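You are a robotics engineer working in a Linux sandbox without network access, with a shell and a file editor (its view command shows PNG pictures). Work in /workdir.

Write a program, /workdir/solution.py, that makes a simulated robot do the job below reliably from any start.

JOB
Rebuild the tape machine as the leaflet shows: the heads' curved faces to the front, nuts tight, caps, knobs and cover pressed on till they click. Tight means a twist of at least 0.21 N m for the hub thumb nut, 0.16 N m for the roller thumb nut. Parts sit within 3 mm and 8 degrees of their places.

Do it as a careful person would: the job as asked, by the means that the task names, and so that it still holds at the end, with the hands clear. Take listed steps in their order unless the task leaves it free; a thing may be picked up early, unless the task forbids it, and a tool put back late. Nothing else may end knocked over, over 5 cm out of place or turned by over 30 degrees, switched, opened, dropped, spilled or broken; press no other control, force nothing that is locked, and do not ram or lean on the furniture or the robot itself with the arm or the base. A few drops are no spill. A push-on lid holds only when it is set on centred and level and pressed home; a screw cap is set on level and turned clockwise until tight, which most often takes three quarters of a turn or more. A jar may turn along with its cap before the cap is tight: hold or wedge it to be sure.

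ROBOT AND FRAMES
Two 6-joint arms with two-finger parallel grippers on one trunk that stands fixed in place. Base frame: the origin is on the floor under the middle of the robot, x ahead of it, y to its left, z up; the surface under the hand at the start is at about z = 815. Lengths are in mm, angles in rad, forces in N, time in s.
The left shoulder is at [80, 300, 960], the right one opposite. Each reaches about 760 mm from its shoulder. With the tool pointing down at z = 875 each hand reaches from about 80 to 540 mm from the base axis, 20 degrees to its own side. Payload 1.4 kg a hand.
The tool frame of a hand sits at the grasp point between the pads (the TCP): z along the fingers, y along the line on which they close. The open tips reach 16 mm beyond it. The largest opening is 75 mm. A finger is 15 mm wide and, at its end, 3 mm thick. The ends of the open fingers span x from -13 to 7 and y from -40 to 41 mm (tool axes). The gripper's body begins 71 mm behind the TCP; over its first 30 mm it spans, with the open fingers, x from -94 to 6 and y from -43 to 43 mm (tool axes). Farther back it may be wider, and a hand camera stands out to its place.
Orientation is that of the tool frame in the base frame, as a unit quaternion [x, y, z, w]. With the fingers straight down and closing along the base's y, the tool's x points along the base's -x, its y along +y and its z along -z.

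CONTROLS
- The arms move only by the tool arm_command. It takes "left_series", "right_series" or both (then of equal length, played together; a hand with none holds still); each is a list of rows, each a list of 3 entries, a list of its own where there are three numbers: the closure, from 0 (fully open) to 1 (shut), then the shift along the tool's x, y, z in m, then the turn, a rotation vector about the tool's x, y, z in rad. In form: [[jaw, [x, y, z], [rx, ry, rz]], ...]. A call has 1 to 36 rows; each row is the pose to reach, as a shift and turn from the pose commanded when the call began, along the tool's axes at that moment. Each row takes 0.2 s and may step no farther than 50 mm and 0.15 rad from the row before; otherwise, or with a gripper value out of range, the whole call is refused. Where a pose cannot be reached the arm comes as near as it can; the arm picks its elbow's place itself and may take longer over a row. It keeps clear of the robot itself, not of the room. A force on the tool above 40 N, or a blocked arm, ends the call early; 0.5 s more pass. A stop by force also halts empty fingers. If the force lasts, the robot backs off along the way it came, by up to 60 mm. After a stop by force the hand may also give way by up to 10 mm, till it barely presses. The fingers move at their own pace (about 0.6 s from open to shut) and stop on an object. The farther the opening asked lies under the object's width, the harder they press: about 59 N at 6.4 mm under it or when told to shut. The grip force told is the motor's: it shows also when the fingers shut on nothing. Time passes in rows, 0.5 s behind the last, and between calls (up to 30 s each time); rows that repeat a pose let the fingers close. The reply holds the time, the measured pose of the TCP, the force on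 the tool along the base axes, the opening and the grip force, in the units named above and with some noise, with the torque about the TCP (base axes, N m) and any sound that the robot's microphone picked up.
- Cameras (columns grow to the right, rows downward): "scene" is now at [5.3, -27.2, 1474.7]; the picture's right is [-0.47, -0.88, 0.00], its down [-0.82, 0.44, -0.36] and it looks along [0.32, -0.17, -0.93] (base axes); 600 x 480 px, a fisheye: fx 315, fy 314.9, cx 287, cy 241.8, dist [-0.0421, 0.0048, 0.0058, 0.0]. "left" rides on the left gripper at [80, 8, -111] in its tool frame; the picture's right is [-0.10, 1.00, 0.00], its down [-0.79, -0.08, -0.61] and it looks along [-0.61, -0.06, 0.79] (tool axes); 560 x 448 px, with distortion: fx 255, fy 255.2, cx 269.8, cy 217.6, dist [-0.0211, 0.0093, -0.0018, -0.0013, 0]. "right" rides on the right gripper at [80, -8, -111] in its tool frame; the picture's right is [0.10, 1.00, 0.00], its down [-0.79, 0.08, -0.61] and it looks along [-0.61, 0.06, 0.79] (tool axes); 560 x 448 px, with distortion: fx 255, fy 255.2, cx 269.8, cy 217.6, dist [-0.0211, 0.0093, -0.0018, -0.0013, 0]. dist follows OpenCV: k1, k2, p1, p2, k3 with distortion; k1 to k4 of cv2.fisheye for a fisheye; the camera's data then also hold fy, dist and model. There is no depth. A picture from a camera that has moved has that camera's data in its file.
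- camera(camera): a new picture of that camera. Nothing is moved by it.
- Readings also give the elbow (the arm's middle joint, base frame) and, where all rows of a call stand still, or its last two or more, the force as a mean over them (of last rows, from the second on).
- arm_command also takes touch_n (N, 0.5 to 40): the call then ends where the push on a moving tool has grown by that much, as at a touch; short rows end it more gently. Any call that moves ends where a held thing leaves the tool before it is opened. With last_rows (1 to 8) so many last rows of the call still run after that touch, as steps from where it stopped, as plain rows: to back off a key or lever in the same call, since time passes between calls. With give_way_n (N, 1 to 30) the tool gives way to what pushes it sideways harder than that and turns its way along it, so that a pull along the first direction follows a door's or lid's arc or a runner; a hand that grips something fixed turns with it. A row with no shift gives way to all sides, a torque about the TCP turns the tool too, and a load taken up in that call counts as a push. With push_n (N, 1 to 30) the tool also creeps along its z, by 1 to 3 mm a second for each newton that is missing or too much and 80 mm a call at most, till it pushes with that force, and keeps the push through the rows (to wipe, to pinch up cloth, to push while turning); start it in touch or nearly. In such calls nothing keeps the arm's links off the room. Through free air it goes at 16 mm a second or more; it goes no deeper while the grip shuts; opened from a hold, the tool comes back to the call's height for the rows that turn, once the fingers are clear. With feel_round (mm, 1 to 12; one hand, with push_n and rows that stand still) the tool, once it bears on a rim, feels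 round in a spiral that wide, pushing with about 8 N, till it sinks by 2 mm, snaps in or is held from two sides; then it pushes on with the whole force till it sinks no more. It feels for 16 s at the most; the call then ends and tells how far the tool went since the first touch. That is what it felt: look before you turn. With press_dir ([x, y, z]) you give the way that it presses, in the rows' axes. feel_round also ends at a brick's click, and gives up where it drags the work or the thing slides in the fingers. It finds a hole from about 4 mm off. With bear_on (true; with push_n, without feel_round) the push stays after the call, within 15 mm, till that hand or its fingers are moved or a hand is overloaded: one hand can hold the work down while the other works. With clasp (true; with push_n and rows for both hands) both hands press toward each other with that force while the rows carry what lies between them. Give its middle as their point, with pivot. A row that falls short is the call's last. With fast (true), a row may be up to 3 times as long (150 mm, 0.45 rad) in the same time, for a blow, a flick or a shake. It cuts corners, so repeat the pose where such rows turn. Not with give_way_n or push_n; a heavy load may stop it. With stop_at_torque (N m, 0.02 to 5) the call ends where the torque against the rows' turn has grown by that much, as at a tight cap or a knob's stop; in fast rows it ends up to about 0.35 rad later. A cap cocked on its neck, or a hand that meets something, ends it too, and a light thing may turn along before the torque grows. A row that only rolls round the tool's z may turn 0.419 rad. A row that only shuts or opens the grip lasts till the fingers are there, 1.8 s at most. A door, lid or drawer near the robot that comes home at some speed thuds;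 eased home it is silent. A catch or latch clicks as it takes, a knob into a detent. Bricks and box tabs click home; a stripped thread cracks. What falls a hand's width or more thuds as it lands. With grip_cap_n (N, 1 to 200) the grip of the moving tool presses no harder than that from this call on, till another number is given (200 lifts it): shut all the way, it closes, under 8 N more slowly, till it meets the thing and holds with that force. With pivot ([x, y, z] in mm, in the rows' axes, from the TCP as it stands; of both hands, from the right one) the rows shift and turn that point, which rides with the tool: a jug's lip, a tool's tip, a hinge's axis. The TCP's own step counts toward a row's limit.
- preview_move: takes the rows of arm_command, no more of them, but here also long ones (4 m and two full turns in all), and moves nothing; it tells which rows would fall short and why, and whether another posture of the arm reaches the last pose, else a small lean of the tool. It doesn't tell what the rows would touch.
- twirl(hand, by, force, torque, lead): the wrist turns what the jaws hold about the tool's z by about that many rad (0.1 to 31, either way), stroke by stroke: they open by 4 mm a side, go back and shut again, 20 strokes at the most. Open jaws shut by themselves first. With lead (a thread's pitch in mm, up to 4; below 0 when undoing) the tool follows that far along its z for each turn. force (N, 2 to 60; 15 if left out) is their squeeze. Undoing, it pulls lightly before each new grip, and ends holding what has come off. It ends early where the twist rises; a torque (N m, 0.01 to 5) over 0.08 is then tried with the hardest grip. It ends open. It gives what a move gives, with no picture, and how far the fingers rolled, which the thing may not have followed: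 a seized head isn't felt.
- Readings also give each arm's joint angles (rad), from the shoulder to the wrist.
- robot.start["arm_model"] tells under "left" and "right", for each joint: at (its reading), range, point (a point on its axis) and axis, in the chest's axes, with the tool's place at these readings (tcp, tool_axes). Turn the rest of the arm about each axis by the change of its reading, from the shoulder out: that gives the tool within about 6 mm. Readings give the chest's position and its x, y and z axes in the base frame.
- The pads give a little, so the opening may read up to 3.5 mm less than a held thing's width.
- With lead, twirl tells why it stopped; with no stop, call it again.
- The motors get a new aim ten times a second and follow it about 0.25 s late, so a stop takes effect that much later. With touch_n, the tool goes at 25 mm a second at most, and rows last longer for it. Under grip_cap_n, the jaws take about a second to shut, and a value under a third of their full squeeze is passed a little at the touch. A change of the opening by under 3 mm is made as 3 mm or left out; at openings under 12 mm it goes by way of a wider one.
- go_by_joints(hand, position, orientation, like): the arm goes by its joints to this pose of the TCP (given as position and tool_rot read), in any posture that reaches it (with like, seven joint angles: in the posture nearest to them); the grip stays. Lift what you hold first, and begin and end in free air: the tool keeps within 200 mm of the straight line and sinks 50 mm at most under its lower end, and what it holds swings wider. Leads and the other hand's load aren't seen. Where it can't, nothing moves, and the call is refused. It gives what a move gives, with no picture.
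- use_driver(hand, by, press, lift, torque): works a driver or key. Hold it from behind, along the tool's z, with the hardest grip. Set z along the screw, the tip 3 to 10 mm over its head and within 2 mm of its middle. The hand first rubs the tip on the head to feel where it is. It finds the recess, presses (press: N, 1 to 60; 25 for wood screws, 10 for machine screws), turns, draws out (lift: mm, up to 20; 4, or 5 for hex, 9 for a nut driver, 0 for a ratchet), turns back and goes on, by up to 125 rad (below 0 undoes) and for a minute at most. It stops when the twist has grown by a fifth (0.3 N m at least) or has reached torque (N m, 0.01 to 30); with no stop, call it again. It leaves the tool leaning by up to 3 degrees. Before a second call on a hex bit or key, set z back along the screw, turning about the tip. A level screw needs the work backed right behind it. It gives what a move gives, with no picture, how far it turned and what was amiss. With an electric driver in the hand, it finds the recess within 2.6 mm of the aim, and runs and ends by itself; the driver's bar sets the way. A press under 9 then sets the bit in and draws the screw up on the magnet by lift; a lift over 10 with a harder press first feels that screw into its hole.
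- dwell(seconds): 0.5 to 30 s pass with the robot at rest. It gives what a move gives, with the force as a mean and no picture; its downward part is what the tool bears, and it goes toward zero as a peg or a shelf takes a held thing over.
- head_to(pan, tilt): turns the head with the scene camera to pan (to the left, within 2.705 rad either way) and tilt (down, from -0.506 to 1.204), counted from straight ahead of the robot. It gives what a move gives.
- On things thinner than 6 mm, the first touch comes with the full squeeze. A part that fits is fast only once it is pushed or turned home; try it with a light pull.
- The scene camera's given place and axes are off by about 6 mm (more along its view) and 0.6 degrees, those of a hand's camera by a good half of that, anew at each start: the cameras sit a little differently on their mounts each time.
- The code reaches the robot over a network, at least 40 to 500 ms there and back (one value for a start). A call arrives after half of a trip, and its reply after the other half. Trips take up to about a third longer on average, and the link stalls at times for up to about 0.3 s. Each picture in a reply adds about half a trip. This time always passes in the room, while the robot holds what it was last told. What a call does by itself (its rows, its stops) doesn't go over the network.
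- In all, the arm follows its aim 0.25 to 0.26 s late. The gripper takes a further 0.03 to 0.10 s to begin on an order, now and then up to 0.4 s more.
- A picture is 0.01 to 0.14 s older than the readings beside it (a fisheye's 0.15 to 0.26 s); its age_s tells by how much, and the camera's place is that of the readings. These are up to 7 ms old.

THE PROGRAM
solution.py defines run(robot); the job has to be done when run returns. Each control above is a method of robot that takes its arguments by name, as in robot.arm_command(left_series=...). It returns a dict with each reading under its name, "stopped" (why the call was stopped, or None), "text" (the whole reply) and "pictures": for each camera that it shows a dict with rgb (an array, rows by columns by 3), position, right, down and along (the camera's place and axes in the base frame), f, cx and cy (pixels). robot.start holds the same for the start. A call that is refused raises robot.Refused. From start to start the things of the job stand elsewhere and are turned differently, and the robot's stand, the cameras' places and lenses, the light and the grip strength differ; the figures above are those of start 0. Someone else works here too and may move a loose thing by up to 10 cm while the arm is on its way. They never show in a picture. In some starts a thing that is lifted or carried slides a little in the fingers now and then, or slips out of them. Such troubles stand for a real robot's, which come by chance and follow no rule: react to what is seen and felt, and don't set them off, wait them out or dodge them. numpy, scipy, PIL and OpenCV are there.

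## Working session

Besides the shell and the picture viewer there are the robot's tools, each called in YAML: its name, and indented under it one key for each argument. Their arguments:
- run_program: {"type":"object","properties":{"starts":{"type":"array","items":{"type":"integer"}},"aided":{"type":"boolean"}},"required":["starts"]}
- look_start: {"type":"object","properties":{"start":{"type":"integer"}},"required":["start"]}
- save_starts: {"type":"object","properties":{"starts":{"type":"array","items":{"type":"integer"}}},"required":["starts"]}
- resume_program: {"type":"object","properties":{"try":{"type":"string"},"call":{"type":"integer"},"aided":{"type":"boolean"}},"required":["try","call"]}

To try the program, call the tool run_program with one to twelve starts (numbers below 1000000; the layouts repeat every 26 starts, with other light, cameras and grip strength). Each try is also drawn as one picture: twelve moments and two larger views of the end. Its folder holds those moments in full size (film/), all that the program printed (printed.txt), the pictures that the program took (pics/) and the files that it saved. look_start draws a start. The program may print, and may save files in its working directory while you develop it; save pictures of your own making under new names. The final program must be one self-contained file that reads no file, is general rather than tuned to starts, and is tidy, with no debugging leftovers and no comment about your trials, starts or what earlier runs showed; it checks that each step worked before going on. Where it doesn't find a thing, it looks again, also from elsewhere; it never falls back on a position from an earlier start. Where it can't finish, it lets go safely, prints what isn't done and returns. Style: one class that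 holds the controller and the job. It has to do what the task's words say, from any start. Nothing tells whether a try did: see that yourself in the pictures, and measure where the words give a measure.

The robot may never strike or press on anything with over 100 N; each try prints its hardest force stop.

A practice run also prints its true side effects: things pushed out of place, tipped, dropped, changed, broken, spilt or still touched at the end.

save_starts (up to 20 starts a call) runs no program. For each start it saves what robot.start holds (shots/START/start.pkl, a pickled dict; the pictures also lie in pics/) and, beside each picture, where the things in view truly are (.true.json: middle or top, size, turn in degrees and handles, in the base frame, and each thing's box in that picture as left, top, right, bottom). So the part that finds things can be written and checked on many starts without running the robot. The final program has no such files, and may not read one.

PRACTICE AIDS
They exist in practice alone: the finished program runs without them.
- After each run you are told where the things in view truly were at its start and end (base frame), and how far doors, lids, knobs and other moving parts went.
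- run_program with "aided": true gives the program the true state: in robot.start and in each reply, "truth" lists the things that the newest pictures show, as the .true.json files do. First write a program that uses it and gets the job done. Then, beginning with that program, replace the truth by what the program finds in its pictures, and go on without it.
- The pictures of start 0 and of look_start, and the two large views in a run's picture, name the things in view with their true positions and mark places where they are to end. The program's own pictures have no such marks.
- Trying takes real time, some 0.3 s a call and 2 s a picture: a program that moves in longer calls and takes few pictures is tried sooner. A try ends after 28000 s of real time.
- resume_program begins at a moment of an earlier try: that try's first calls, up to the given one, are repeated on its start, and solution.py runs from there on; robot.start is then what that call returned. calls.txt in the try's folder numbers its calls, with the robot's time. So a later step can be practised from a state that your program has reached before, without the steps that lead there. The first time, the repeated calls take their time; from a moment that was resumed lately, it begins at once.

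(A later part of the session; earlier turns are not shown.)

```bash
cd /workdir/dev; cat src/10_head* src/20_geom* src/30_cam*
```

```text
"""Rebuild the tape machine as its leaflet shows.

Everything is worked out in the deck's frame: origin in the middle of the top panel, x to the back, y to the left,
z up, lengths in mm.  The cameras find their own poses from the deck's edges; those poses calibrate the arms, and the
same pictures tell where a part stands or how it sits in the fingers.
"""
from contextlib import suppress
from types import SimpleNamespace as Record

import cv2
import numpy as np
from scipy.ndimage import gaussian_filter, gaussian_filter1d
from scipy.spatial import cKDTree
from scipy.spatial.transform import Rotation

HANDS = ("left", "right")
UP = np.array([0.0, 0.0, 1.0])

# The machine.
PANEL_HEIGHT = 815.0
TABLE = -75.0
DECK_HALF = np.array([125.0, 200.0])
DECK_CORNERS = np.array([(x, y, 0.0) for x in (-125, 0, 125) for y in (-200, 0, 200)])
SPINDLES, GUIDES, SHAFTS = ((55, 115), (55, -115)), ((-45, 155), (-45, -155)), ((-98, 125), (-98, 70))
CAPSTAN, PINCH_POST = (-28, -88), (-66, -94)
POSTS = [  # places, radius, height
    (SPINDLES, 4, 52), (GUIDES, 4, 30), (SHAFTS, 3, 15), ([CAPSTAN], 4, 26), ([PINCH_POST], 4, 32),
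    ([(-40, y) for y in (-40, -28, -6, 6, 28, 40)], 2.5, 13)]


def round_kind(name, paints, fit, *outline, grip=None, floor=0.0, torque=0.0, pitch=0.0):
    """A turned part.  Its outline runs from foot to top, as (radius, height, 1 where a crease shows)."""
    radius, height = np.max(outline, 0)[:2]
    profile = np.array([(0, 0, 0), *outline, (outline[-1][0], height - 3, 0) if outline[-1][0] < 5 else (0, height, 0)], float)
    return Record(name=name, paints=paints, fit=fit, profile=profile, box=None, radius=float(radius), height=float(height),
                  grip=grip or 2.0 * radius, floor=floor, torque=torque, pitch=pitch)


def box_kind(name, paints, fit, deep, wide, height):
    return Record(name=name, paints=paints, fit=fit, box=(deep, wide), radius=np.hypot(deep, wide), height=height, floor=0.0)


# Its parts.  A head has its curved face toward its own -x.
KINDS = {kind.name: kind for kind in (
    box_kind("erase head", ("red", "red shade", "steel"), "loose", 11.5, 12, 23),
    box_kind("record head", ("blue", "blue shade", "steel"), "loose", 11.5, 12, 23),
    box_kind("playback head", ("green", "green shade", "steel"), "loose", 11.5, 12, 23),
    box_kind("head cover", ("cream", "cream shade", "cream"), "click", 20.5, 53.5, 34),
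    round_kind("pinch roller", ("black", "black shade", "steel"), "loose",
               (16, 0, 0), (18, 2, 0), (18, 18, 0), (16, 20, 0), (9.3, 20, 1), (4.2, 20, 1)),
    round_kind("capstan sleeve", ("brass", "brass shade"), "loose",
               (7.6, 0, 0), (8, 0.4, 0), (8, 23.6, 0), (7.6, 24, 0), (4.05, 24, 1)),
    round_kind("roller thumb nut", ("brass", "brass shade"), "screw",
               (8, 0, 0), (8, 4.5, 0), (12.6, 4.5, 0), (13, 4.9, 0), (13, 14.8, 0), (11.8, 16, 0), (4.05, 16, 1),
               floor=3.5, torque=0.16, pitch=1.4),
    round_kind("guide roller", ("white", "white shade"), "loose",
               (14, 0, 0), (14, 4, 1), (12.35, 5.5, 0), (12.35, 14.5, 0), (14, 16, 0), (14, 20, 1), (4.1, 20, 1)),
    round_kind("roller cap", ("yellow", "yellow shade"), "click", (9.7, 0, 0), (10, 0.3, 0), (10, 12.5, 0), (8.8, 14, 0)),
    round_kind("reel table", ("black", "steel shade"), "loose",
               (27, 0, 0), (28, 1, 0), (28, 12.3, 0), (25.8, 12.3, 1), (25.8, 14, 0)),
    round_kind("hub adaptor", ("orange", "orange shade"), "loose",
               (24, 0, 0), (24, 3.5, 1), (19, 3.5, 1), (19, 22.6, 1), (16, 26, 1), (4.05, 26, 1), grip=38.0, floor=4.0),
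    round_kind("hub thumb nut", ("black", "black shade"), "screw",
               (9, 0, 0), (9, 4.6, 0), (15.5, 4.6, 0), (16, 5.1, 0), (16, 14.5, 0), (14.5, 16, 0), (4.1, 16, 1),
               floor=3.5, torque=0.21, pitch=1.2),
    round_kind("level knob", ("steel", "black shade"), "click", (11.5, 0, 0), (12, 0.5, 0), (12, 17.5, 0), (10.55, 20, 1)))}
PAINTS = {  # brightness, redness and greenness against the table's, and the spread of each
    "black": (-0.9, 0.48, -0.04, 0.35, 0.12, 0.04), "black shade": (-1.25, 0.15, -0.03, 0.45, 0.2, 0.04),
    "blue": (0, -0.25, -0.07, 0.2, 0.15, 0.04), "blue shade": (-0.9, -0.5, -0.05, 0.3, 0.2, 0.04),
    "brass": (-0.16, 1.3, 0.12, 0.3, 0.4, 0.1), "brass shade": (-0.75, 0.8, 0.14, 0.3, 0.45, 0.1),
    "cream": (0.6, 0.57, -0.02, 0.15, 0.08, 0.03), "cream shade": (0.03, 0.57, -0.01, 0.3, 0.12, 0.03),
    "green": (-0.1, 0.33, 0.36, 0.2, 0.12, 0.12), "green shade": (-0.9, 0, 0.3, 0.3, 0.2, 0.12),
    "orange": (0.04, 1.55, 0.04, 0.2, 0.35, 0.06), "orange shade": (-0.5, 1.9, 0.03, 0.3, 0.4, 0.08),
    "red": (-0.13, 1.3, -0.41, 0.2, 0.3, 0.12), "red shade": (-0.85, 1.05, -0.48, 0.3, 0.35, 0.15),
    "steel": (0.2, 0.49, -0.04, 0.28, 0.12, 0.03), "steel shade": (-0.45, 0.15, -0.03, 0.35, 0.2, 0.03),
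    "white": (0.58, 0.43, -0.05, 0.15, 0.08, 0.03), "white shade": (0.2, 0.43, -0.05, 0.3, 0.1, 0.03),
    "yellow": (0.25, 1.2, 0.23, 0.15, 0.35, 0.08), "yellow shade": (-0.15, 1.25, 0.26, 0.25, 0.4, 0.1)}
BARE_TABLE, ANY_PAINT = (-0.05, 0, 0, 0.2, 0.05, 0.02), (-0.2, 0.5, 0, 0.7, 0.6, 0.15)
LEAFLET_STEPS = [  # what goes where, and at which height its foot comes to rest
    ("erase head", [(-43, 34)], 4), ("record head", [(-43, 0)], 4), ("playback head", [(-43, -34)], 4),
    ("pinch roller", [PINCH_POST], 0), ("capstan sleeve", [CAPSTAN], 0), ("roller thumb nut", [PINCH_POST], 20),
    ("head cover", [(-40, 0)], 0), ("guide roller", GUIDES, 0), ("roller cap", GUIDES, 20), ("reel table", SPINDLES, 0),
    ("hub adaptor", SPINDLES, 14), ("hub thumb nut", SPINDLES, 40), ("level knob", SHAFTS, 0)]

# The arms.
FULL_OPENING = 75.0
BODY = [[0, 0, 0, 155, 426, 0, 800, 855], [66, 300, 0, 0, 0, 49, 855, 1010], [66, -300, 0, 0, 0, 49, 855, 1010]]
BODY_GUARDS = np.array([(84, 0, -123, 23), (-50, 0, -140, 39)] + [   # balls on the hand that the robot keeps off its body
    (x, side * y, z, radius) for side in (1, -1) for x, y, z, radius in ((-3, 37, 0, 23), (-5, 49, -54, 26), (-83, 49, -61, 25))])
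CAMERA_MOUNTS = {"left": (80.2, 8.2, -110.2, -0.4958, -0.5474, 1.6025),
                 "right": (80.2, -8.2, -110.2, -0.5332, -0.4838, 1.4165)}
ARM_ERRORS = np.r_[[12.0] * 3, [0.03] * 3,               # shoulder's place and turn
                   [0.03] * 6,                           # joint zeros
                   [0.006] * 4,                          # sag under the arm's weight
                   [2.5] * 3, [0.005] * 3,               # camera on its mount
                   [0.7] * 3]                            # link lengths
HEADINGS = np.arange(-24, 24) * np.pi / 24
PITCHES = np.arange(-6, 11) / 10
STYLES = sorted((  # ways to grip: leaning sideways, off the middle, high up, with little room round the part, coming in aslant
    Record(lean=lean, shift=shift, shallow=shallow, spare=spare, slant=slant,
           cost=12 * abs(lean) + 3.5 * abs(shift) ** 1.5 + 3 * shallow + (spare < 10) + 0.5 * slant)
    for lean in (0, 0.1, -0.1, 0.2, -0.2, 0.3, -0.3, 0.42, -0.42) for shift in (0, 0.5, -0.5, 1, -1) for shallow in (False, True)
    for spare, slant in ((14, 0), (7, 0), (7, 0.8))), key=lambda style: style.cost)
STRAIGHTEST_ELBOW = 0.25
JOINT_STIFFNESS = np.array([80.0, 80.0, 80.0, 10.0, 10.0, 10.0])   # N m per rad
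DITHER = np.array([0.005, 0.009, -0.011, 0.008, 0.006, 0.006])
CLIMB_STEPS = np.array([(7 * np.cos(slope) * np.cos(way), 7 * np.cos(slope) * np.sin(way), 7 * np.sin(slope), *turn)
                        for turn in [(0, 0, 0), *np.eye(3) * 0.04, *np.eye(3) * -0.04]
                        for slope, count in ((np.pi / 2, 1), (0.9, 8), (0.05, 8)) for way in np.arange(count) * np.pi / 4])
SEARCH_SPOTS = np.stack(np.meshgrid(*[np.linspace(-8, 8, 65)] * 2, indexing="ij"), -1)
NEIGHBOURS = np.array([(x, y, 0.0) for x in (0, -1, 1) for y in (0, -1, 1)])
SIZE_DOUBT = 0.008
LEAST_GAP = 1.5
SPOOL_RADIUS = 89.0
SUNK_IN = 2.4
ARC_STEP = 0.05
RELAY_COST = 6.0
JOINT_PLAY = np.array([0.0012, 0.0008, 0.0008, 0.0015, 0.0015, 0.002])


# ---------------------------------------------------------------------------------------------------------- geometry

def unit(v):
    return v / (np.linalg.norm(v, axis=-1, keepdims=True) + 1e-12)


def wrap(angle):
    return (angle + np.pi) % (2 * np.pi) - np.pi


def vectors(*coordinates):
    return np.stack(np.broadcast_arrays(*coordinates), -1).astype(float)


def about(axis, angle):
    """Rotation matrices about the x (0), y (1) or z (2) axis."""
    angle = np.asarray(angle, float)
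    matrix = np.zeros(angle.shape + (3, 3))
    i, j = (axis + 1) % 3, (axis + 2) % 3
    matrix[..., axis, axis] = 1
    matrix[..., i, i] = matrix[..., j, j] = np.cos(angle)
    matrix[..., j, i], matrix[..., i, j] = np.sin(angle), -np.sin(angle)
    return matrix


def pose(place=(0, 0, 0), axes=np.eye(3)):
    place, axes = np.asarray(place, float), np.asarray(axes, float)
    matrix = np.zeros(np.broadcast_shapes(place.shape[:-1], axes.shape[:-2]) + (4, 4))
    matrix[..., :3, :3], matrix[..., :3, 3], matrix[..., 3, 3] = axes, place, 1
    return matrix


def inverse(frame):
    axes = np.swapaxes(frame[..., :3, :3], -1, -2)
    return pose(-(axes @ frame[..., :3, 3:])[..., 0], axes)


def carried(frame, points):
    """Points given in a frame, in the coordinates that the frame itself is given in."""
    return points @ np.swapaxes(frame[..., :3, :3], -1, -2) + frame[..., None, :3, 3]


def raised(frame, height):
    return pose(np.multiply.outer(height, UP)) @ frame


def from_twist(twist):
    twist = np.asarray(twist, float)
    axes = Rotation.from_rotvec(twist[..., 3:].reshape(-1, 3)).as_matrix()
    return pose(twist[..., :3], axes.reshape(twist.shape[:-1] + (3, 3)))


def to_twist(frame):
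    turn = Rotation.from_matrix(frame[..., :3, :3].reshape(-1, 3, 3)).as_rotvec() if frame.size else np.zeros(0)
    return np.concatenate([frame[..., :3, 3], turn.reshape(frame.shape[:-2] + (3,))], -1)


def between(first, last, shares):
    """Poses on the straight way from one pose to another."""
    return first @ from_twist(np.multiply.outer(shares, to_twist(inverse(first) @ last)))


def tool_axes(heading, pitch):
    """Fingers down, then tipped by pitch toward heading; they close on a level line."""
    return about(2, heading) @ about(1, np.pi - np.asarray(pitch))


def heading_of(frame):
    return np.arctan2(frame[..., 1, 0], frame[..., 0, 0])


def circle(count):
    angle = np.arange(count) * 2 * np.pi / count
    return vectors(np.cos(angle), np.sin(angle), 0)


# -------------------------------------------------------------------------------------------------------- kinematics
# An arm's angles are: swing, shoulder, elbow, wrist pitch, wrist yaw, roll.

def arm_frames(arm, angles, stretch=np.zeros(3)):
    """The tool's pose, and the places of shoulder, elbow and the two wrist joints, in the base frame."""
    swing = about(2, angles[..., 0])
    slopes = np.cumsum(angles[..., 1:4], -1)
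    joints = [arm.foot + swing[..., 0] * arm.shoulder]
    for i, sense in enumerate((1, 1, -1)):
        link = swing @ about(1, slopes[..., i])
        joints.append(joints[-1] + link[..., 2] * sense * (arm.links[i] + stretch[..., i, None]))
    axes = link @ about(0, angles[..., 4]) @ about(2, angles[..., 5]) @ about(1, np.pi)
    return pose(joints[-1] + axes @ arm.hand_offset, axes), np.stack(joints, -2)


def arm_angles(arm, tool):
    """The angles that bring the tool to a pose, or as near as the stretched arm gets."""
    wrist = tool[..., :3, 3] - tool[..., :3, :3] @ arm.hand_offset - arm.foot
    swing = np.arctan2(wrist[..., 1], wrist[..., 0])
    axes = about(2, -swing) @ tool[..., :3, :3] @ about(1, np.pi)
    slope = np.arctan2(axes[..., 0, 2], axes[..., 2, 2])
    upper, fore, last = arm.links
    out = np.hypot(wrist[..., 0], wrist[..., 1]) - arm.shoulder + last * np.sin(slope)
    high = wrist[..., 2] + last * np.cos(slope)
    elbow = np.arccos(np.clip((out ** 2 + high ** 2 - upper ** 2 - fore ** 2) / (2 * upper * fore), -1, 1))
    shoulder = np.arctan2(out, high) - np.arctan2(fore * np.sin(elbow), upper + fore * np.cos(elbow))
    return np.stack([swing, shoulder, elbow, slope - shoulder - elbow, -np.arcsin(np.clip(axes[..., 1, 2], -1, 1)),
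                     np.arctan2(axes[..., 1, 0], axes[..., 1, 1])], -1)


def angle_errors(angles, errors):
    """How far the joints truly stand from their readings: zero offsets, and sag by the levers of the arm's weight."""
    upper, fore, wrist = np.moveaxis(np.sin(np.cumsum(angles[..., 1:4], -1)), -1, 0)
    at_wrist = -2.0 * wrist
    at_elbow = at_wrist + 4.5 * fore
    at_yaw = -np.sin(angles[..., 4]) * np.sqrt(1 - wrist ** 2)
    return errors[..., 6:12] + vectors(0, errors[..., 12] * 0.4 * (at_elbow + 8 * upper - 8),
                                       errors[..., 13] * 0.6 * (at_elbow - 4), errors[..., 14] * at_wrist,
                                       errors[..., 15] * at_yaw, 0)


def arm_base(arm, errors):
    return arm.base @ pose(arm.foot) @ from_twist(errors[..., :6]) @ pose(-arm.foot)


def true_tool(arm, angles, errors=None):
    """The tool's pose in the deck's frame when the joints read these angles."""
    errors = arm.errors if errors is None else errors
    return arm_base(arm, errors) @ arm_frames(arm, angles + angle_errors(angles, errors), errors[..., 22:25])[0]


def true_mount(arm, errors):
    return pose(errors[..., :3]) @ arm.mount @ from_twist(errors * (0, 0, 0, 1, 1, 1))


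def angles_for(arm, tool):
    """The joint readings at which the tool truly has this pose."""
    model = Record(**{**vars(arm), "links": arm.links + arm.errors[22:25]})
    true = arm_angles(model, inverse(arm_base(arm, arm.errors)) @ tool)
    return true - angle_errors(true - angle_errors(true, arm.errors), arm.errors)


def joint_room(arm, angles):
    """How far the nearest joint is from the end of its range."""
    return np.minimum(angles - arm.limits[0], arm.limits[1] - angles).min(-1)



def body_room(arm, angles):
    """How far the hand is from where the robot would hold it off its own body."""
    guards = carried(arm_frames(arm, angles)[0], BODY_GUARDS[:, :3])
    return (distances(guards, BODY, 70) - BODY_GUARDS[:, 3]).min(-1)

# ----------------------------------------------------------------------------------------------------------- cameras

def pixels(view, points):
    """Where points given in the camera's own frame appear in its picture."""
    x, y, z = np.moveaxis(points, -1, 0)
    k = view.distortion
    if view.fisheye:
        radius = np.hypot(x, y) + 1e-9
        angle = np.arctan2(radius, z)
        scale = angle * np.polyval([k[3], k[2], k[1], k[0], 1], angle ** 2) / radius
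        return np.stack([x * scale, y * scale], -1) * view.focal + view.centre
    depth = np.maximum(z, np.hypot(x, y) / 3 + 1e-9)
    x, y = x / depth, y / depth
    r2 = x * x + y * y
    scale = 1 + r2 * (k[0] + r2 * (k[1] + r2 * k[4]))
    return np.stack([x * scale + 2 * k[2] * x * y + k[3] * (r2 + 2 * x * x),
                     y * scale + 2 * k[3] * x * y + k[2] * (r2 + 2 * y * y)], -1) * view.focal + view.centre


def project(view, points):
    return pixels(view, (points - view.pose[:3, 3]) @ view.pose[:3, :3])


def sample(image, spots):
    flat = spots.reshape(-1, 2).astype(np.float32)
    rows = np.resize(flat, (len(flat) // 512 + 1, 512, 2))
    values = cv2.remap(image, rows, None, cv2.INTER_LINEAR, borderMode=cv2.BORDER_CONSTANT)
    return values.reshape(-1, *image.shape[2:])[:len(flat)].reshape(spots.shape[:-1] + image.shape[2:])


def in_sight(view, points, hidden=None):
    spots = np.round(project(view, points)).astype(int)
    rows, columns = view.image.shape[:2]
    inside = (spots > 3).all(-1) & (spots < (columns - 4, rows - 4)).all(-1)
    hidden = view.hidden if hidden is None else hidden
    return inside & (hidden[np.clip(spots[..., 1], 0, rows - 1), np.clip(spots[..., 0], 0, columns - 1)] == 0)


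def outlines(view, bodies, margin=0):
    """A mask of what convex bodies, each given by its corners, cover in the picture."""
    mask = np.zeros(view.image.shape[:2], np.uint8)
    for corners in bodies:
        if ((corners - view.pose[:3, 3]) @ view.pose[:3, 2]).max() > 0:
            hull = cv2.convexHull(np.round(project(view, corners) * 8).astype(np.int32))
            cv2.fillConvexPoly(mask, hull, 1, shift=3)
    return cv2.dilate(mask, cv2.getStructuringElement(cv2.MORPH_ELLIPSE, (2 * margin + 1,) * 2))


def plan_grid(low, high, step, height):
    return vectors(np.arange(low[0], high[0], step)[:, None], np.arange(low[1], high[1], step)[None], height)


# ------------------------------------------------------------------------------------------------------ edge fitting
# An edge sample is a row of: place (3), direction along the edge (3), direction to its outer side (3), the weights of
# red, green and blue in what rises toward that side (3; all 0: any change of colour), and 1 for a thin dark line.

def edge_samples(places, along, outward, colour=(0, 0, 0), line=0):
    columns = [np.broadcast_to(np.asarray(c, float), np.shape(places)) for c in (places, along, outward, colour)]
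    return np.column_stack(columns + [np.full(len(places), line)])


def straight_edge(first, last, count, outward, colour=(0, 0, 0)):
    first, last = np.array(first, float), np.array(last, float)
    return edge_samples(first + np.outer((np.arange(count) + 0.5) / count, last - first), unit(last - first),
                        outward, colour)


def deck_edges(eye):
    """The edges of the deck that are seen from a place, sampled the more closely the nearer they are."""
    red, blue, grey, cool = (1, 0, 0), (0, 0, 1), np.array([0.3, 0.5, 0.2]), (-1, 0, 1)
    edges = [straight_edge((124.3, -182, 0), (124.3, 182, 0), 180, (-1, 0, 0), red),
             straight_edge((-124.7, -182, 0), (-124.7, 182, 0), 180, (1, 0, 0), red)]
    blocks = [(-40.1, 0, 16.93, 49.94, 0, 3.56, blue)]
    for side in (1, -1):
        blocks += [(59.9, side * 29.94, 17.24, 27.27, 0, 3.69, grey), (59.96, side * 29.94, 15.15, 25.2, 2.71, 2.71, -grey)]
        for y, near, far, count, sense, colour in ((187.52, 0, 1.44, 120, -1, blue), (199.64, 1.44, TABLE + 5, 60, 1, cool)):
            z = near if side * eye[1] < y else far
            edges.append(straight_edge((-120, side * y, z), (120, side * y, z), count, (0, side * sense, 0), colour))
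        ring = circle(120)
        edges.append(edge_samples(ring * 35.83 + (55, side * 115, 0), np.cross(ring, UP), ring, grey, 1))
    for x, y, deep, wide, foot, top, colour in blocks:
        for side in (1, -1):
            z = foot if side * (eye[0] - x) > deep else top
            edges.append(straight_edge((x + side * deep, y - wide + 2.5, z), (x + side * deep, y + wide - 2.5, z),
                                       int(wide / 0.8), (side, 0, 0), colour))
            z = foot if side * (eye[1] - y) > wide else top
            edges.append(straight_edge((x - deep + 2.5, y + side * wide, z), (x + deep - 2.5, y + side * wide, z),
                                       int(deep / 0.7), (0, side, 0), colour))
    edges = np.vstack(edges)
    return edges[np.arange(len(edges)) % np.clip(np.round(np.linalg.norm(edges[:, :3] - eye, axis=1) / 75), 1, 3) == 0]


def edges_in_picture(view, edges, frame):
    """The samples' pixels and outward normals, for edges given in a frame."""
    spots, ahead, outside = (project(view, carried(frame, edges[:, :3] + step))
                             for step in (0, 0.3 * edges[:, 3:6], 0.3 * edges[:, 6:9]))
    normals = unit(ahead - spots)[:, ::-1] * (-1, 1)
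    return spots, normals * np.where(((outside - spots) * normals).sum(1) < 0, -1, 1)[:, None]


def seek_edges(view, edges, spots, normals, reach):
    """Along each normal: how far off the edge lies, in pixels, and how strong it is."""
    steps = np.arange(-reach - 3, reach + 3.01, 0.5)
    lines = spots[:, None] + steps[:, None] * normals[:, None]
    across = (normals[:, ::-1] * (-1, 1))[:, None]
    profile = sum(sample(view.image, lines + k * across) for k in (-1, 0, 1)) / 3
    level = gaussian_filter1d(profile.mean(2), 5, axis=1) + 15
    slope = gaussian_filter1d(profile, 1.4, axis=1, order=1) * 6
    colour = edges[:, None, 9:12]
    response = np.where(colour.any(2), (slope * colour).sum(2), np.sqrt((slope ** 2).mean(2)))
    groove = gaussian_filter1d((profile * colour).sum(2), 1.6, axis=1, order=2) * 60
    response, steps = (np.where(edges[:, 12:] > 0, groove, response) / level)[:, 5:-5], steps[6:-6]
    before, here, after = response[:, :-2], response[:, 1:-1], response[:, 2:]
    peak = (here >= before) & (here > after)
    best = np.argmax(np.where(peak, np.minimum(here, 0.5) * np.exp(-(steps / reach) ** 2), -1), 1)
    before, here, after, peak = (a[np.arange(len(best)), best] for a in (before, here, after, peak))
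    return steps[best] + 0.25 * np.clip((before - after) / np.minimum(before - 2 * here + after, -1e-6), -1, 1), here * peak


def fit_edges(view, edges_for, frame_for, spread, start=None, hidden=None, reaches=(8, 5, 3, 2)):
    """Fit parameters, expected at 0 with a covariance of spread, so that a body's edges lie on those in the picture.

    frame_for gives the body's pose for parameters; edges_for gives its edges for the camera's place in its frame.
    """
    prior = np.linalg.inv(spread)
    values = np.zeros(len(prior)) if start is None else np.array(start, float)
    nudges = np.sqrt(np.diag(spread)) * 1e-3
    fit = Record(values=values, spread=spread, hits=0, seen=0, share=0.0, information=0 * prior)
    for reach in reaches:
        frame = frame_for(values)
        edges = edges_for((inverse(frame) @ view.pose)[:3, 3])
        edges = edges[in_sight(view, carried(frame, edges[:, :3]), hidden)]
        if len(edges) < 8:
            return fit
        spots, normals = edges_in_picture(view, edges, frame)
        offsets, strengths = seek_edges(view, edges, spots, normals, reach)
        found = spots + offsets[:, None] * normals
        for _ in range(4):
            trials = values + np.vstack([0 * nudges, np.diag(nudges)])
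            misses = ((found - project(view, carried(frame_for(trials), edges[:, :3]))) * normals).sum(-1)
            slopes = (misses[0] - misses[1:]) / nudges[:, None]
            weights = (strengths > 0.1) / (1 + (misses[0] / max(0.6, reach / 2 - 0.5)) ** 2) ** 2 / 0.6 ** 2
            information = (slopes * weights) @ slopes.T
            values = values + np.linalg.solve(information + prior, slopes @ (weights * misses[0]) - prior @ values)
    hits = int(((np.abs(misses[0]) < 1) & (strengths > 0.1)).sum())
    return Record(values=values, spread=np.linalg.inv(information + prior), hits=hits, seen=len(edges),
                  share=hits / len(edges), information=information)


def search_edges(view, edges, frame_for, spread):
    """A first guess for fit_edges when the body may be far from where it is expected."""
    edges = edges[(edges[:, 12] == 0) & in_sight(view, carried(frame_for(np.zeros(len(spread))), edges[:, :3]), 0 * view.hidden)]
    best = np.zeros((1, len(spread)))
    if len(edges) < 8:
        return best[0]
    edges = edges[::1 + len(edges) // 200]
    normals = edges_in_picture(view, edges, frame_for(best[0]))[1]
    random = np.random.default_rng(0)
    for blur, scale, count, kept in ((4, 1.1, 4000, 30), (3, 0.4, 2500, 15), (2, 0.2, 1500, 5), (1.3, 0.08, 800, 1)):
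        image = cv2.GaussianBlur(view.image, (0, 0), blur)
        gain = (view.hidden == 0)[..., None] * blur * 0.3 / (image.mean(2, keepdims=True) + 15)
        trials = best[random.integers(len(best), size=count)]
        trials = trials + scale * random.normal(size=trials.shape) @ np.linalg.cholesky(spread).T
        spots = project(view, carried(frame_for(trials), edges[:, :3]))
        right, down = ((sample((cv2.Sobel(image, -1, *order) * gain).astype(np.float32), spots) * edges[:, 9:12]).sum(2)
                       for order in ((1, 0), (0, 1)))
        match = right * normals[:, 0] + down * normals[:, 1] - 1.5 * np.abs(right * normals[:, 1] - down * normals[:, 0])
        best = trials[np.argsort(-np.clip(match, 0, 0.6).sum(1))[:kept]]
    return best[0]
```

```bash
cd /workdir/dev; cat src/40_models* src/45_find*
```

```text
# ------------------------------------------------------------------------------------------------------------ solids
# A solid is an upright box with rounded corners: x, y, yaw, half depth, half width, corner radius, foot, top.

def block(x, y, deep, wide, foot, top, yaw=0.0):
    return [x, y, yaw, deep, wide, 0, foot, top]


def cylinder(x, y, radius, foot, top):
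    return [x, y, 0, 0, 0, radius, foot, top]


def distances(points, solids, most=20.0):
    """How far points are from the nearest solid, up to a limit; below 0 inside."""
    x, y, z = points.reshape(-1, 3).T.copy()
    nearest = np.full(len(x), float(most))
    for cx, cy, yaw, deep, wide, radius, foot, top in solids:
        reach = np.hypot(deep, wide) + radius + most
        near = np.flatnonzero((z < top + most) & (np.abs(x - cx) < reach) & (np.abs(y - cy) < reach))
        if len(near):
            dx, dy = x[near] - cx, y[near] - cy
            along = np.abs(dx * np.cos(yaw) + dy * np.sin(yaw)) - deep
            across = np.abs(dy * np.cos(yaw) - dx * np.sin(yaw)) - wide
            gap = corner_distance(corner_distance(along, across) - radius, np.maximum(foot - z[near], z[near] - top))
            nearest[near] = np.minimum(nearest[near], gap)
    return nearest.reshape(points.shape[:-1])


def corner_distance(first, second):
    return np.hypot(np.maximum(first, 0), np.maximum(second, 0)) + np.minimum(np.maximum(first, second), 0)


def first_hits(origins, directions, solids, margin=0.0):
    """How far rays run before they enter one of the solids, each taken as a box."""
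    origins, directions = np.broadcast_arrays(origins, directions)
    nearest = np.full(origins.shape[:-1], np.inf)
    for x, y, yaw, deep, wide, radius, foot, top in solids:
        axes, half = about(2, yaw), np.array([deep + 0.9 * radius, wide + 0.9 * radius, (top - foot) / 2]) + margin
        pace = 1 / (directions @ axes + 1e-12)
        middle, spread = (((x, y, (foot + top) / 2) - origins) @ axes) * pace, half * np.abs(pace)
        enter, leave = (middle - spread).max(-1), (middle + spread).min(-1)
        nearest = np.where((enter < leave) & (leave > 0), np.minimum(nearest, enter), nearest)
    return nearest


def unblocked(points, eye, solids, margin=0.5, slack=3.0):
    """Whether points are seen from a place.  What lies within the slack in front of a point doesn't count."""
    return first_hits(eye, unit(points - eye), solids, margin) > np.linalg.norm(points - eye, axis=-1) - slack


def machine_solids():
    return ([block(0, 0, 125, 200, TABLE, 1), block(-126, -93, 5, 63, -36, -24), block(-40, 0, 17, 50, 0, 4),
             block(60, 0, 17.5, 57.5, 0, 4)]
            + [cylinder(*place, radius, 0, height) for places, radius, height in POSTS for place in places])


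def part_solids(kind, frame):
    x, y, z = frame[:3, 3]
    if kind.box:
        return [block(x, y, *kind.box, z, z + kind.height, heading_of(frame))]
    return [cylinder(x, y, kind.radius, z, z + kind.height)]


def part_hull(kind):
    """Points round a part's foot and top."""
    if kind.box:
        steps = np.linspace(-1, 1, 11)
        rim = np.vstack([vectors(*pair, 0) for s in (1, -1) for pair in ((steps, s), (s, steps))]) * (*kind.box, 0)
    else:
        rim = circle(20) * kind.radius
    return np.vstack([rim, rim + kind.height * UP])


# ------------------------------------------------------------------------------------------------------------- parts

def swollen(frame, kind, share):
    """A part's pose, with its size changed about its middle: outlines never show a size quite truly."""
    share = np.asarray(share)[..., None]
    return frame @ pose(-share * UP * kind.height / 2, (1 + share[..., None]) * np.eye(3))


def new_part(kind, frame):
    """A thing that has been seen.  Its votes tell how well each kind has fitted it."""
    return Record(kind=kind, pose=frame, in_hand=None, seat=None, seated=False, moves=0, votes=np.zeros(len(KINDS)), sharpness=0.0)


def head_front(across):
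    """The x of a head's curved face."""
    return -11.5 + 6 * np.abs(across / 11.5) ** 2.4


def prism_edges(corners, creases, height, eye, step):
    """The edges of an upright prism, its corners given clockwise, that are seen from a place."""
    edges, following = [], np.roll(corners, -1, 0)
    outward = unit(np.cross(UP, following - corners))
    facing = ((eye - corners) * outward).sum(1) > 0
    for first, last, normal, crease, seen, seen_before in zip(corners, following, outward, creases, facing, np.roll(facing, 1)):
        count = max(1, round(np.linalg.norm(last - first) / step))
        edges += [straight_edge(first + z * UP, last + z * UP, count, normal) for z in (height, 0)[:1 + seen]]
        if seen != seen_before or (seen and crease):
            edges.append(straight_edge(first, first + height * UP, round(height / step), unit(first)))
    return edges


def part_edges(kind, eye):
    """The edges of a part that are seen from a place in its own frame."""
    if not kind.box:
        return turned_edges(kind.profile, eye)
    corners = vectors([1, 1, -1, -1], [1, -1, -1, 1], 0) * (*kind.box, 0)
    if kind.name == "head cover":
        return np.vstack(prism_edges(corners, [True] * 4, kind.height, eye, 4))
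    across = np.linspace(-12, 12, 9)
    corners = np.vstack([corners[:2], vectors(np.minimum(head_front(across), -5.5), across, 0)])
    return np.vstack(prism_edges(corners, np.abs(corners[:, 1]) == 12, kind.height, eye, 2)
                     + [straight_edge((-5.5, -11, kind.height), (-5.5, 11, kind.height), 11, (-1, 0, 0))])


def turned_edges(profile, eye):
    """The outline and the creases of a turned part that are seen from a place."""
    radii, heights, creases = profile.T
    normals, edges = unit(np.c_[np.diff(heights), -np.diff(radii)]), []
    for i in range(1, len(profile) - 1):
        ring = circle(int(radii[i] * 2.2) + 10)
        below, above = ((ring @ eye - radii[i]) * out + (eye[2] - heights[i]) * up > 0 for out, up in normals[i - 1:i + 1])
        ring = ring[(below != above) | (below & (creases[i] > 0))]
        edges.append(edge_samples(ring * radii[i] + heights[i] * UP, np.cross(ring, UP), ring))
        for sense in (1, -1) if radii[i] == radii[i + 1] and heights[i + 1] > heights[i] + 2 else ():
            out = about(2, sense * np.arccos(min(1, radii[i] / np.hypot(*eye[:2])))) @ unit(eye * (1, 1, 0))
            edges.append(straight_edge(out * radii[i] + heights[i] * UP, out * radii[i] + heights[i + 1] * UP,
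                                       int((heights[i + 1] - heights[i]) / 2), out))
    edges, outer = np.vstack(edges), slice(1, np.argmax(heights) + 1)
    rays = edges[:, None, :3] + unit(eye - edges[:, :3])[:, None] * np.arange(1.0, 50)[:, None]
    girth = np.interp(rays[..., 2], (heights + 1e-6 * np.arange(len(heights)))[outer], radii[outer], 0, 0)
    return edges[(np.hypot(rays[..., 0], rays[..., 1]) > girth - 0.15).all(1)]


# ----------------------------------------------------------------------------------------------------------- gripper

FINGER = np.array([  # along the tool's z: the x of the finger's sloping edge, and its thickness
    (12.2, -8.65, 2.5), (5.2, -15.1, 3.74), (-1.8, -20.4, 5.0), (-11.8, -26.55, 6.74), (-21.8, -33.1, 10.8), (-41.8, -58, 19.2),
    (-52, -95, 27), (-60, -95, 32), (-75, -95, 32)])
FINGER_FLAT = 6.65
FINGER_TIP = 15.2


def finger_edges(opening):
    """The fingers' outlines as the hand's own camera sees them."""
    edges, (z, x, thick), grey = [], FINGER.T, (0.33, 0.33, 0.33)
    for side in (1, -1):
        pad = opening / 2 + 0.5
        for points, outward in ((vectors(x, side * pad, z)[:5], -side), (vectors(FINGER_FLAT, side * (pad + thick), z)[:6], side)):
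            edges += [straight_edge(a, b, 6, (0, outward, 0), grey) for a, b in zip(points, points[1:])]
    return np.vstack(edges)


def gripper_bodies(opening):
    """Convex pieces that cover the gripper in its camera's picture."""
    bodies = [np.array([(x, y, z) for x in (-97, 9) for y in (-48, 48) for z in (-60, -150)], float)]
    for side in (1, -1):
        layers = [[(x, side * (opening / 2 + y), z + 3 * (z > 10)) for x in (slope, FINGER_FLAT) for y in (0, thick + 1)]
                  for z, slope, thick in FINGER]
        bodies += [np.array(upper + lower) for upper, lower in zip(layers, layers[1:])]
    return bodies


def finger_points():
    """Points on the shut fingers, each with the side (1 or -1) that it opens to."""
    points = []
    for z in (FINGER_TIP, 10, 5, 0, -6, -12, -20, -29, -40, -52, -62, -74):
        slope, thick = (np.interp(-z, -FINGER[:, 0], FINGER[:, i]) for i in (1, 2))
        points += [(x, side * y, z, side) for side in (1, -1) for x in np.linspace(slope, FINGER_FLAT, 5 if z > -10 else 7)
                   for y in ((0, thick) if x in (slope, FINGER_FLAT) or z > 0 else (thick,))]
    return np.array(points, float)


FINGER_POINTS = finger_points()
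HAND_BALLS = np.array([(x, y, z, 14) for x in np.linspace(-83, -6, 5) for y in np.linspace(-32, 32, 4) for z in (-76, -94)]
                      + [(-44, 0, z, 36) for z in (-125, -160, -195)]
                      + [(80, 0, -115, 20), (55, 0, -118, 14), (30, 0, -118, 14)], float)


def grip_width(kind, heading=0.0):
    """How wide a part is between pads that close across a heading in its frame."""
    if not kind.box:
        return np.full(np.shape(heading), kind.grip)
    (deep, wide), cos, sin = kind.box, np.abs(np.cos(heading)) + 1e-9, np.abs(np.sin(heading)) + 1e-9
    return 2 * np.minimum(deep * sin + wide * cos, np.minimum((deep + 10 * cos) / sin, (wide + 10 * sin) / cos))


def holds(kind, heading, pitch, style):
    """Tool poses in a part's frame, their ways out, the widths gripped, and whether both pads get hold of it."""
    width, lean = grip_width(kind, heading), abs(style.lean)
    lowest = kind.floor + 2 + (style.spare / 2 + 2.5) * np.sin(lean)
    highest = kind.height - (5 + width * np.sin(lean)) / np.cos(lean)
    usual = max(3.0, kind.height - 18.0)
    tips = np.maximum(highest if style.shallow else np.minimum(usual - width * np.sin(lean), highest), lowest)
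    leaning = about(2, heading) @ about(0, style.lean)
    above_tips = FINGER_TIP * np.cos(pitch) + np.maximum(FINGER_FLAT * np.sin(pitch), FINGER[0, 1] * np.sin(pitch))
    place = vectors(style.shift * (3 + 0.35 * kind.radius) - 1 - 7 * pitch, (tips + kind.height) / 2 * np.sin(style.lean),
                    width / 2 * np.sin(lean) + tips * np.cos(lean) + above_tips)
    out = vectors(-style.slant * np.tan(pitch), 0, 1) * (kind.height + 12 - tips)[..., None]
    place, out = ((leaning @ vector[..., None])[..., 0] for vector in (place, out))
    return (pose(place, leaning @ about(1, np.pi - pitch)), out,
            width * np.cos(lean) + (kind.height - tips) * np.sin(lean), highest >= lowest)


def entry_height(seat):
    """How far above its seat a part's foot comes clear of what it is set over."""
    if np.abs(seat[:2, 3] - (-40, 0)).max() < 1 and seat[2, 3] == 0:
        return 28.0
    return max(height for places, _, height in POSTS for place in places if np.hypot(*(seat[:2, 3] - place)) < 8) - seat[2, 3]


class Trouble(Exception):
    """A step did not go as it should."""


# ---------------------------------------------------------------------------------------------------- finding things

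def part_faces(kind):
    """Spots on a part, as rows of place (3), normal (3), area and the number of their paint."""
    top, side, patch = (list(PAINTS).index(kind.paints[i]) for i in (0, 1, -1))
    half, step = kind.box or (kind.grip / 2,) * 2, max(2.5, kind.radius / 5.5)
    x, y = (np.ravel(a) for a in np.meshgrid(*((np.arange(n) + 0.5) / n * 2 * h - h for h in half for n in [round(2 * h / step)])))
    area, radius, paint = 4 * half[0] * half[1] / len(x), np.hypot(x, y), np.full(len(x), top)
    if kind.box:
        along, head = np.linspace(-0.8, 0.8, 5), kind.name != "head cover"
        rim = np.vstack([vectors(*pair, 0) for s in (1, -1) for pair in ((along, s), (s, along))])
        normals, rim = np.trunc(rim), rim * (*half, 0)
        plain = (rim[:, 0] > -5.5) | (not head)
        rim, normals = rim[plain], normals[plain]
        widths, kept = np.abs(normals[:, :2]) @ half[::-1] * 2 / 5, (x > head_front(y)) | (not head)
        paint[x < -5.5] = patch
    else:
        normals = circle(14)
        rim, widths = normals * half[0], np.full(14, 2 * np.pi * half[0] / 14)
        kept = (radius < half[0] - 0.5) & (radius > kind.profile[-1, 0])
        if kind.name == "pinch roller":
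            paint[radius < 9.3] = patch
    faces = [np.column_stack([vectors(x, y, kind.height), np.tile(UP, (len(x), 1)), np.full(len(x), area), paint])[kept]]
    for share in (0.2, 0.5, 0.8)[kind.fit == "screw":]:
        faces.append(np.column_stack([rim + share * kind.height * UP, normals, widths * kind.height / 3, np.full(len(rim), side)]))
    return np.vstack(faces)


FACES = {name: part_faces(kind) for name, kind in KINDS.items()}


def tones(image):
    """Colours as brightness, redness and greenness."""
    red, green, blue = np.moveaxis(np.log(image + 8), -1, 0)
    return np.stack([(red + green + blue) / 3, red - blue, green - (red + blue) / 2], -1)


def tone_density(tone, paint):
    """How likely tones, taken against the table's, are for a paint: its middle tone and its spread."""
    middle, spread = np.array(paint, np.float32).reshape(2, 3)
    return (1 + (((tone - middle) / spread) ** 2).sum(-1) / 5) ** -4 * (0.073 / spread.prod())


def lines_of_sight(view):
    """The direction in which every other pixel of every other row looks."""
    def direction(slopes):
        size = np.linalg.norm(slopes, axis=-1, keepdims=True) + 1e-9
        return np.concatenate([slopes * np.sin(size) / size, np.cos(size)] if view.fisheye else [slopes, 1 + 0 * size], -1)

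    wanted = np.stack(np.meshgrid(*(np.arange(0.5, count, 2) for count in view.image.shape[1::-1])), -1)
    slopes = (wanted - view.centre) / view.focal
    for _ in range(4):
        slopes += (wanted - pixels(view, direction(slopes))) / view.focal
    return unit(direction(slopes)) @ view.pose[:3, :3].T


def read_colours(view, table, solids):
    """Note for each pixel how far it can see, whether it shows bare table, and how much it speaks for each paint."""
    def enlarged(layer):
        return cv2.resize(layer.astype(np.float32), view.image.shape[1::-1], interpolation=cv2.INTER_NEAREST)

    eye, rays = view.pose[:3, 3], lines_of_sight(view)
    to_table = (TABLE - eye[2]) / np.minimum(rays[..., 2], -1e-3)
    blocked = first_hits(eye, rays, solids, 2.0)
    blocked[rays @ view.pose[:3, 2] < 0.45] = 0
    view.depth = enlarged(np.minimum(blocked, 2000)) * (view.hidden == 0)
    ground = eye + rays * to_table[..., None]
    view.solids = [[*solid[:6], TABLE - 50, solid[7]] for solid in solids if solid[6] == TABLE]
    clear = (to_table < first_hits(eye, rays, view.solids, 6 if view.located else 14)) & (to_table < blocked)
    view.open = (enlarged(clear & (distances(ground - 20 * UP, [table]) < -4)) > 0) & (view.hidden == 0)
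    tone = tones(cv2.GaussianBlur(view.image, (0, 0), 0.6))
    near = view.open & (enlarged((np.abs(ground[..., :2] - (20, 0)) < (210, 560)).all(-1)) > 0)
    if near.sum() < 2000:
        return False
    tone -= np.median(tone[near], 0)
    for widening in (2.5, 1.5):
        bare = np.exp(-((tone / np.multiply(BARE_TABLE[3:], widening)) ** 2).sum(-1) / 2) * view.open
        sums = cv2.GaussianBlur(cv2.resize(np.dstack([tone * bare[..., None], bare]), None, None, 0.125, 0.125, cv2.INTER_AREA), (0, 0), 5)
        tone -= cv2.resize(sums[..., :3] / (sums[..., 3:] + 0.02), view.image.shape[1::-1])
    tone[view.image.min(2) > 238] = (0.6, 0.5, -0.035)
    bare, other = 0.9 * tone_density(tone, BARE_TABLE), 0.1 * tone_density(tone, ANY_PAINT)
    view.tone, view.bare = tone, (bare / (bare + other) * view.open).astype(np.float32)
    view.explained = view.bare
    view.evidence = [(np.log(0.15 + 0.85 * tone_density(tone, paint) / (bare + other)) * np.where(view.open, 1, 0.25)).astype(np.float32)
                     for paint in PAINTS.values()]
    return True


def likeness(view, kind, frames):
    """For a part at each of the poses: how much the colours speak for it, the area that shows, and its whole area."""
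    faces = FACES[kind.name]
    points = carried(frames, faces[:, :3])
    toward = view.pose[:3, 3] - points
    spots, distance = project(view, points), np.linalg.norm(toward, axis=-1)
    area = np.maximum(((faces[:, 3:6] @ np.swapaxes(frames[:, :3, :3], 1, 2)) * toward).sum(-1), 0) / distance * faces[:, 6]
    shown = area * (sample(view.depth, spots) > distance - 4)
    score = sum((sample(view.evidence[int(paint)], spots[:, faces[:, 7] == paint]) * shown[:, faces[:, 7] == paint]).sum(1)
                for paint in set(faces[:, 7]))
    return score, shown.sum(1), area.sum(1)


def best_match(view, kind, places):
    """The pose near some places at which a part fits the colours best."""
    yaws = np.arange(0, np.pi * (1 if kind.name == "head cover" else 2), np.pi / 6) if kind.box else np.zeros(1)
    frames = pose(places[:, None], about(2, yaws)).reshape(-1, 4, 4)
    step, match = max(3.0, kind.radius / 6), None
    while step > 0.6:
        score, shown, whole = likeness(view, kind, frames)
        score += 150 * np.minimum(distances(carried(frames, part_hull(kind)[::2]), view.solids).min(1) + 3, 0)
        best = np.argmax(score)
        if match and score[best] < match.score + 1:
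            step /= 2
        match = Record(kind=kind, pose=frames[best], score=score[best], shown=shown[best], whole=whole[best])
        turns = np.array([0, 1, -1] if kind.box else [0]) * step / kind.radius
        frames = (match.pose @ pose(NEIGHBOURS[:, None] * step, about(2, turns))).reshape(-1, 4, 4)
    return match


def find_parts(view, places):
    """What stands at any of the places: for each thing, the best match of every kind."""
    eye, found = view.pose[:3, 3], []
    foreign = cv2.GaussianBlur(view.open - view.bare, (0, 0), 1)
    in_view = sample(view.depth, project(view, places + 14 * UP)) > np.linalg.norm(places - eye, axis=-1) - 20
    places = places[in_view & (np.max([sample(foreign, project(view, places + height * UP)) for height in (8, 13)], 0) > 0.4)]
    if not 0 < len(places) < 30000:
        return found
    scores = np.max([likeness(view, kind, pose(places))[0] for kind in KINDS.values() if kind.name != "head cover"], 0)
    for _ in range(40):
        if scores.max() < 40:
            break
        place = places[np.argmax(scores)]
        off = np.linalg.norm(places - place, axis=1)
        matches = [best_match(view, kind, places[off < kind.radius + 4][::1 + int(kind.radius ** 2 / 150)]) for kind in KINDS.values()]
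        best = max(matches, key=lambda match: match.score)
        hull = carried(best.pose, part_hull(best.kind))
        covered, around = (outlines(view, [hull], margin) for margin in (2, int(6 + 12 * view.focal[0] / np.linalg.norm(place - eye))))
        around = (around > covered) & view.open
        if (best.score > 0.6 * best.shown and best.shown > 0.2 * best.whole and view.open[covered > 0].mean() > 0.3
                and view.bare[around].sum() > 0.4 * around.sum()):
            found.append(matches)
            view.explained = np.maximum(view.explained, covered)
            for layer in view.evidence:
                layer[covered > 0] = np.minimum(layer[covered > 0], 0)
        scores[(off < 8) | (sample(covered, project(view, places + 10 * UP)) > 0)] = 0
    return found


def leaflet_solids(frame):
    """The leaflet leans back on its stand; the frame lies in the middle of its front edge."""
    return [block(*(frame[:2, 3] + frame[:2, 0] * (96 + 12 * step)), 96 - 12 * step, 210, TABLE, TABLE + 53 * (step + 1), heading_of(frame))
            for step in range(5)]


def find_furnishings(views):
    """The table's top, and as solids the leaflet and the other large things on it."""
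    def foreignness(points):
        """1 where the pictures show no bare table, -1 where they do, 0 where they can't tell."""
        return np.mean([sample(view.open - 2 * view.bare, project(view, points)) for view in views], 0)

    grid = plan_grid((-500, -1000), (900, 1000), 5, TABLE)
    shown = foreignness(grid)
    count, labels, sizes, _ = cv2.connectedComponentsWithStats(cv2.erode((shown < -0.2).astype(np.uint8), np.ones((5, 5))))
    near = [label for label in range(1, count) if sizes[label, 4] > 200 and np.abs(grid[labels == label][:, :2]).max(1).min() < 300]
    centre, size, turn = cv2.minAreaRect(grid[np.isin(labels, near)][:, :2].astype(np.float32))
    table = block(*centre, size[0] / 2 + 10, size[1] / 2 + 10, TABLE - 100, TABLE, np.radians(turn))

    along = np.linspace(-200, 200, 21)
    rises = np.linspace(5, 60, 8)
    inner = np.vstack([vectors(2, along, 5)] + [vectors(rises * 0.45, side * 203, rises) for side in (1, -1)])
    outer = np.vstack([vectors(-8, along, 0)] + [vectors(rises * 0.45, side * 222, rises) for side in (1, -1)])
    frames = pose(plan_grid((130, -450), (480, 450), 10, TABLE).reshape(-1, 1, 3), about(2, np.arange(-0.5, 0.51, 0.05))).reshape(-1, 4, 4)
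    for step in (5, 3, 2, 1, 0):
        scores = np.concatenate([(foreignness(carried(some, inner)) - foreignness(carried(some, outer))).mean(1)
                                 for some in np.array_split(frames, 1 + len(frames) // 5000)])
        leaflet = frames[np.argmax(scores)]
        frames = (leaflet @ pose(NEIGHBOURS[:, None] * step, about(2, np.array([0, 1, -1]) * step / 250))).reshape(-1, 4, 4)
    solids = leaflet_solids(leaflet) if scores.max() > 0.4 else []

    covered = (shown > 0) & (distances(grid - 20 * UP, [table], 1) < -5)
    for view in views:
        covered &= unblocked(grid, view.pose[:3, 3], solids, 10)
    thickness = 5 * cv2.distanceTransform(cv2.morphologyEx(covered.astype(np.uint8), cv2.MORPH_CLOSE, np.ones((3, 3))), cv2.DIST_L2, 5)
    while thickness.max() > 48:
        middle = grid.reshape(-1, 3)[np.argmax(thickness)]
        ring = circle(40)
        middles = middle + plan_grid((-40, -40), (41, 41), 3, 0).reshape(-1, 1, 3)
        contrast = foreignness(middles + ring * (SPOOL_RADIUS - 5) + 12 * UP) - foreignness(middles + ring * (SPOOL_RADIUS + 9) + 6 * UP)
        middle, radius = middles[np.argmax(contrast.mean(1)), 0], max(thickness.max(), SPOOL_RADIUS) + 8
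        solids.append(cylinder(*middle[:2], radius, TABLE, TABLE + 18))
        thickness[np.linalg.norm(grid - middle, axis=-1) < radius + 20] = 0
    return table, solids
```

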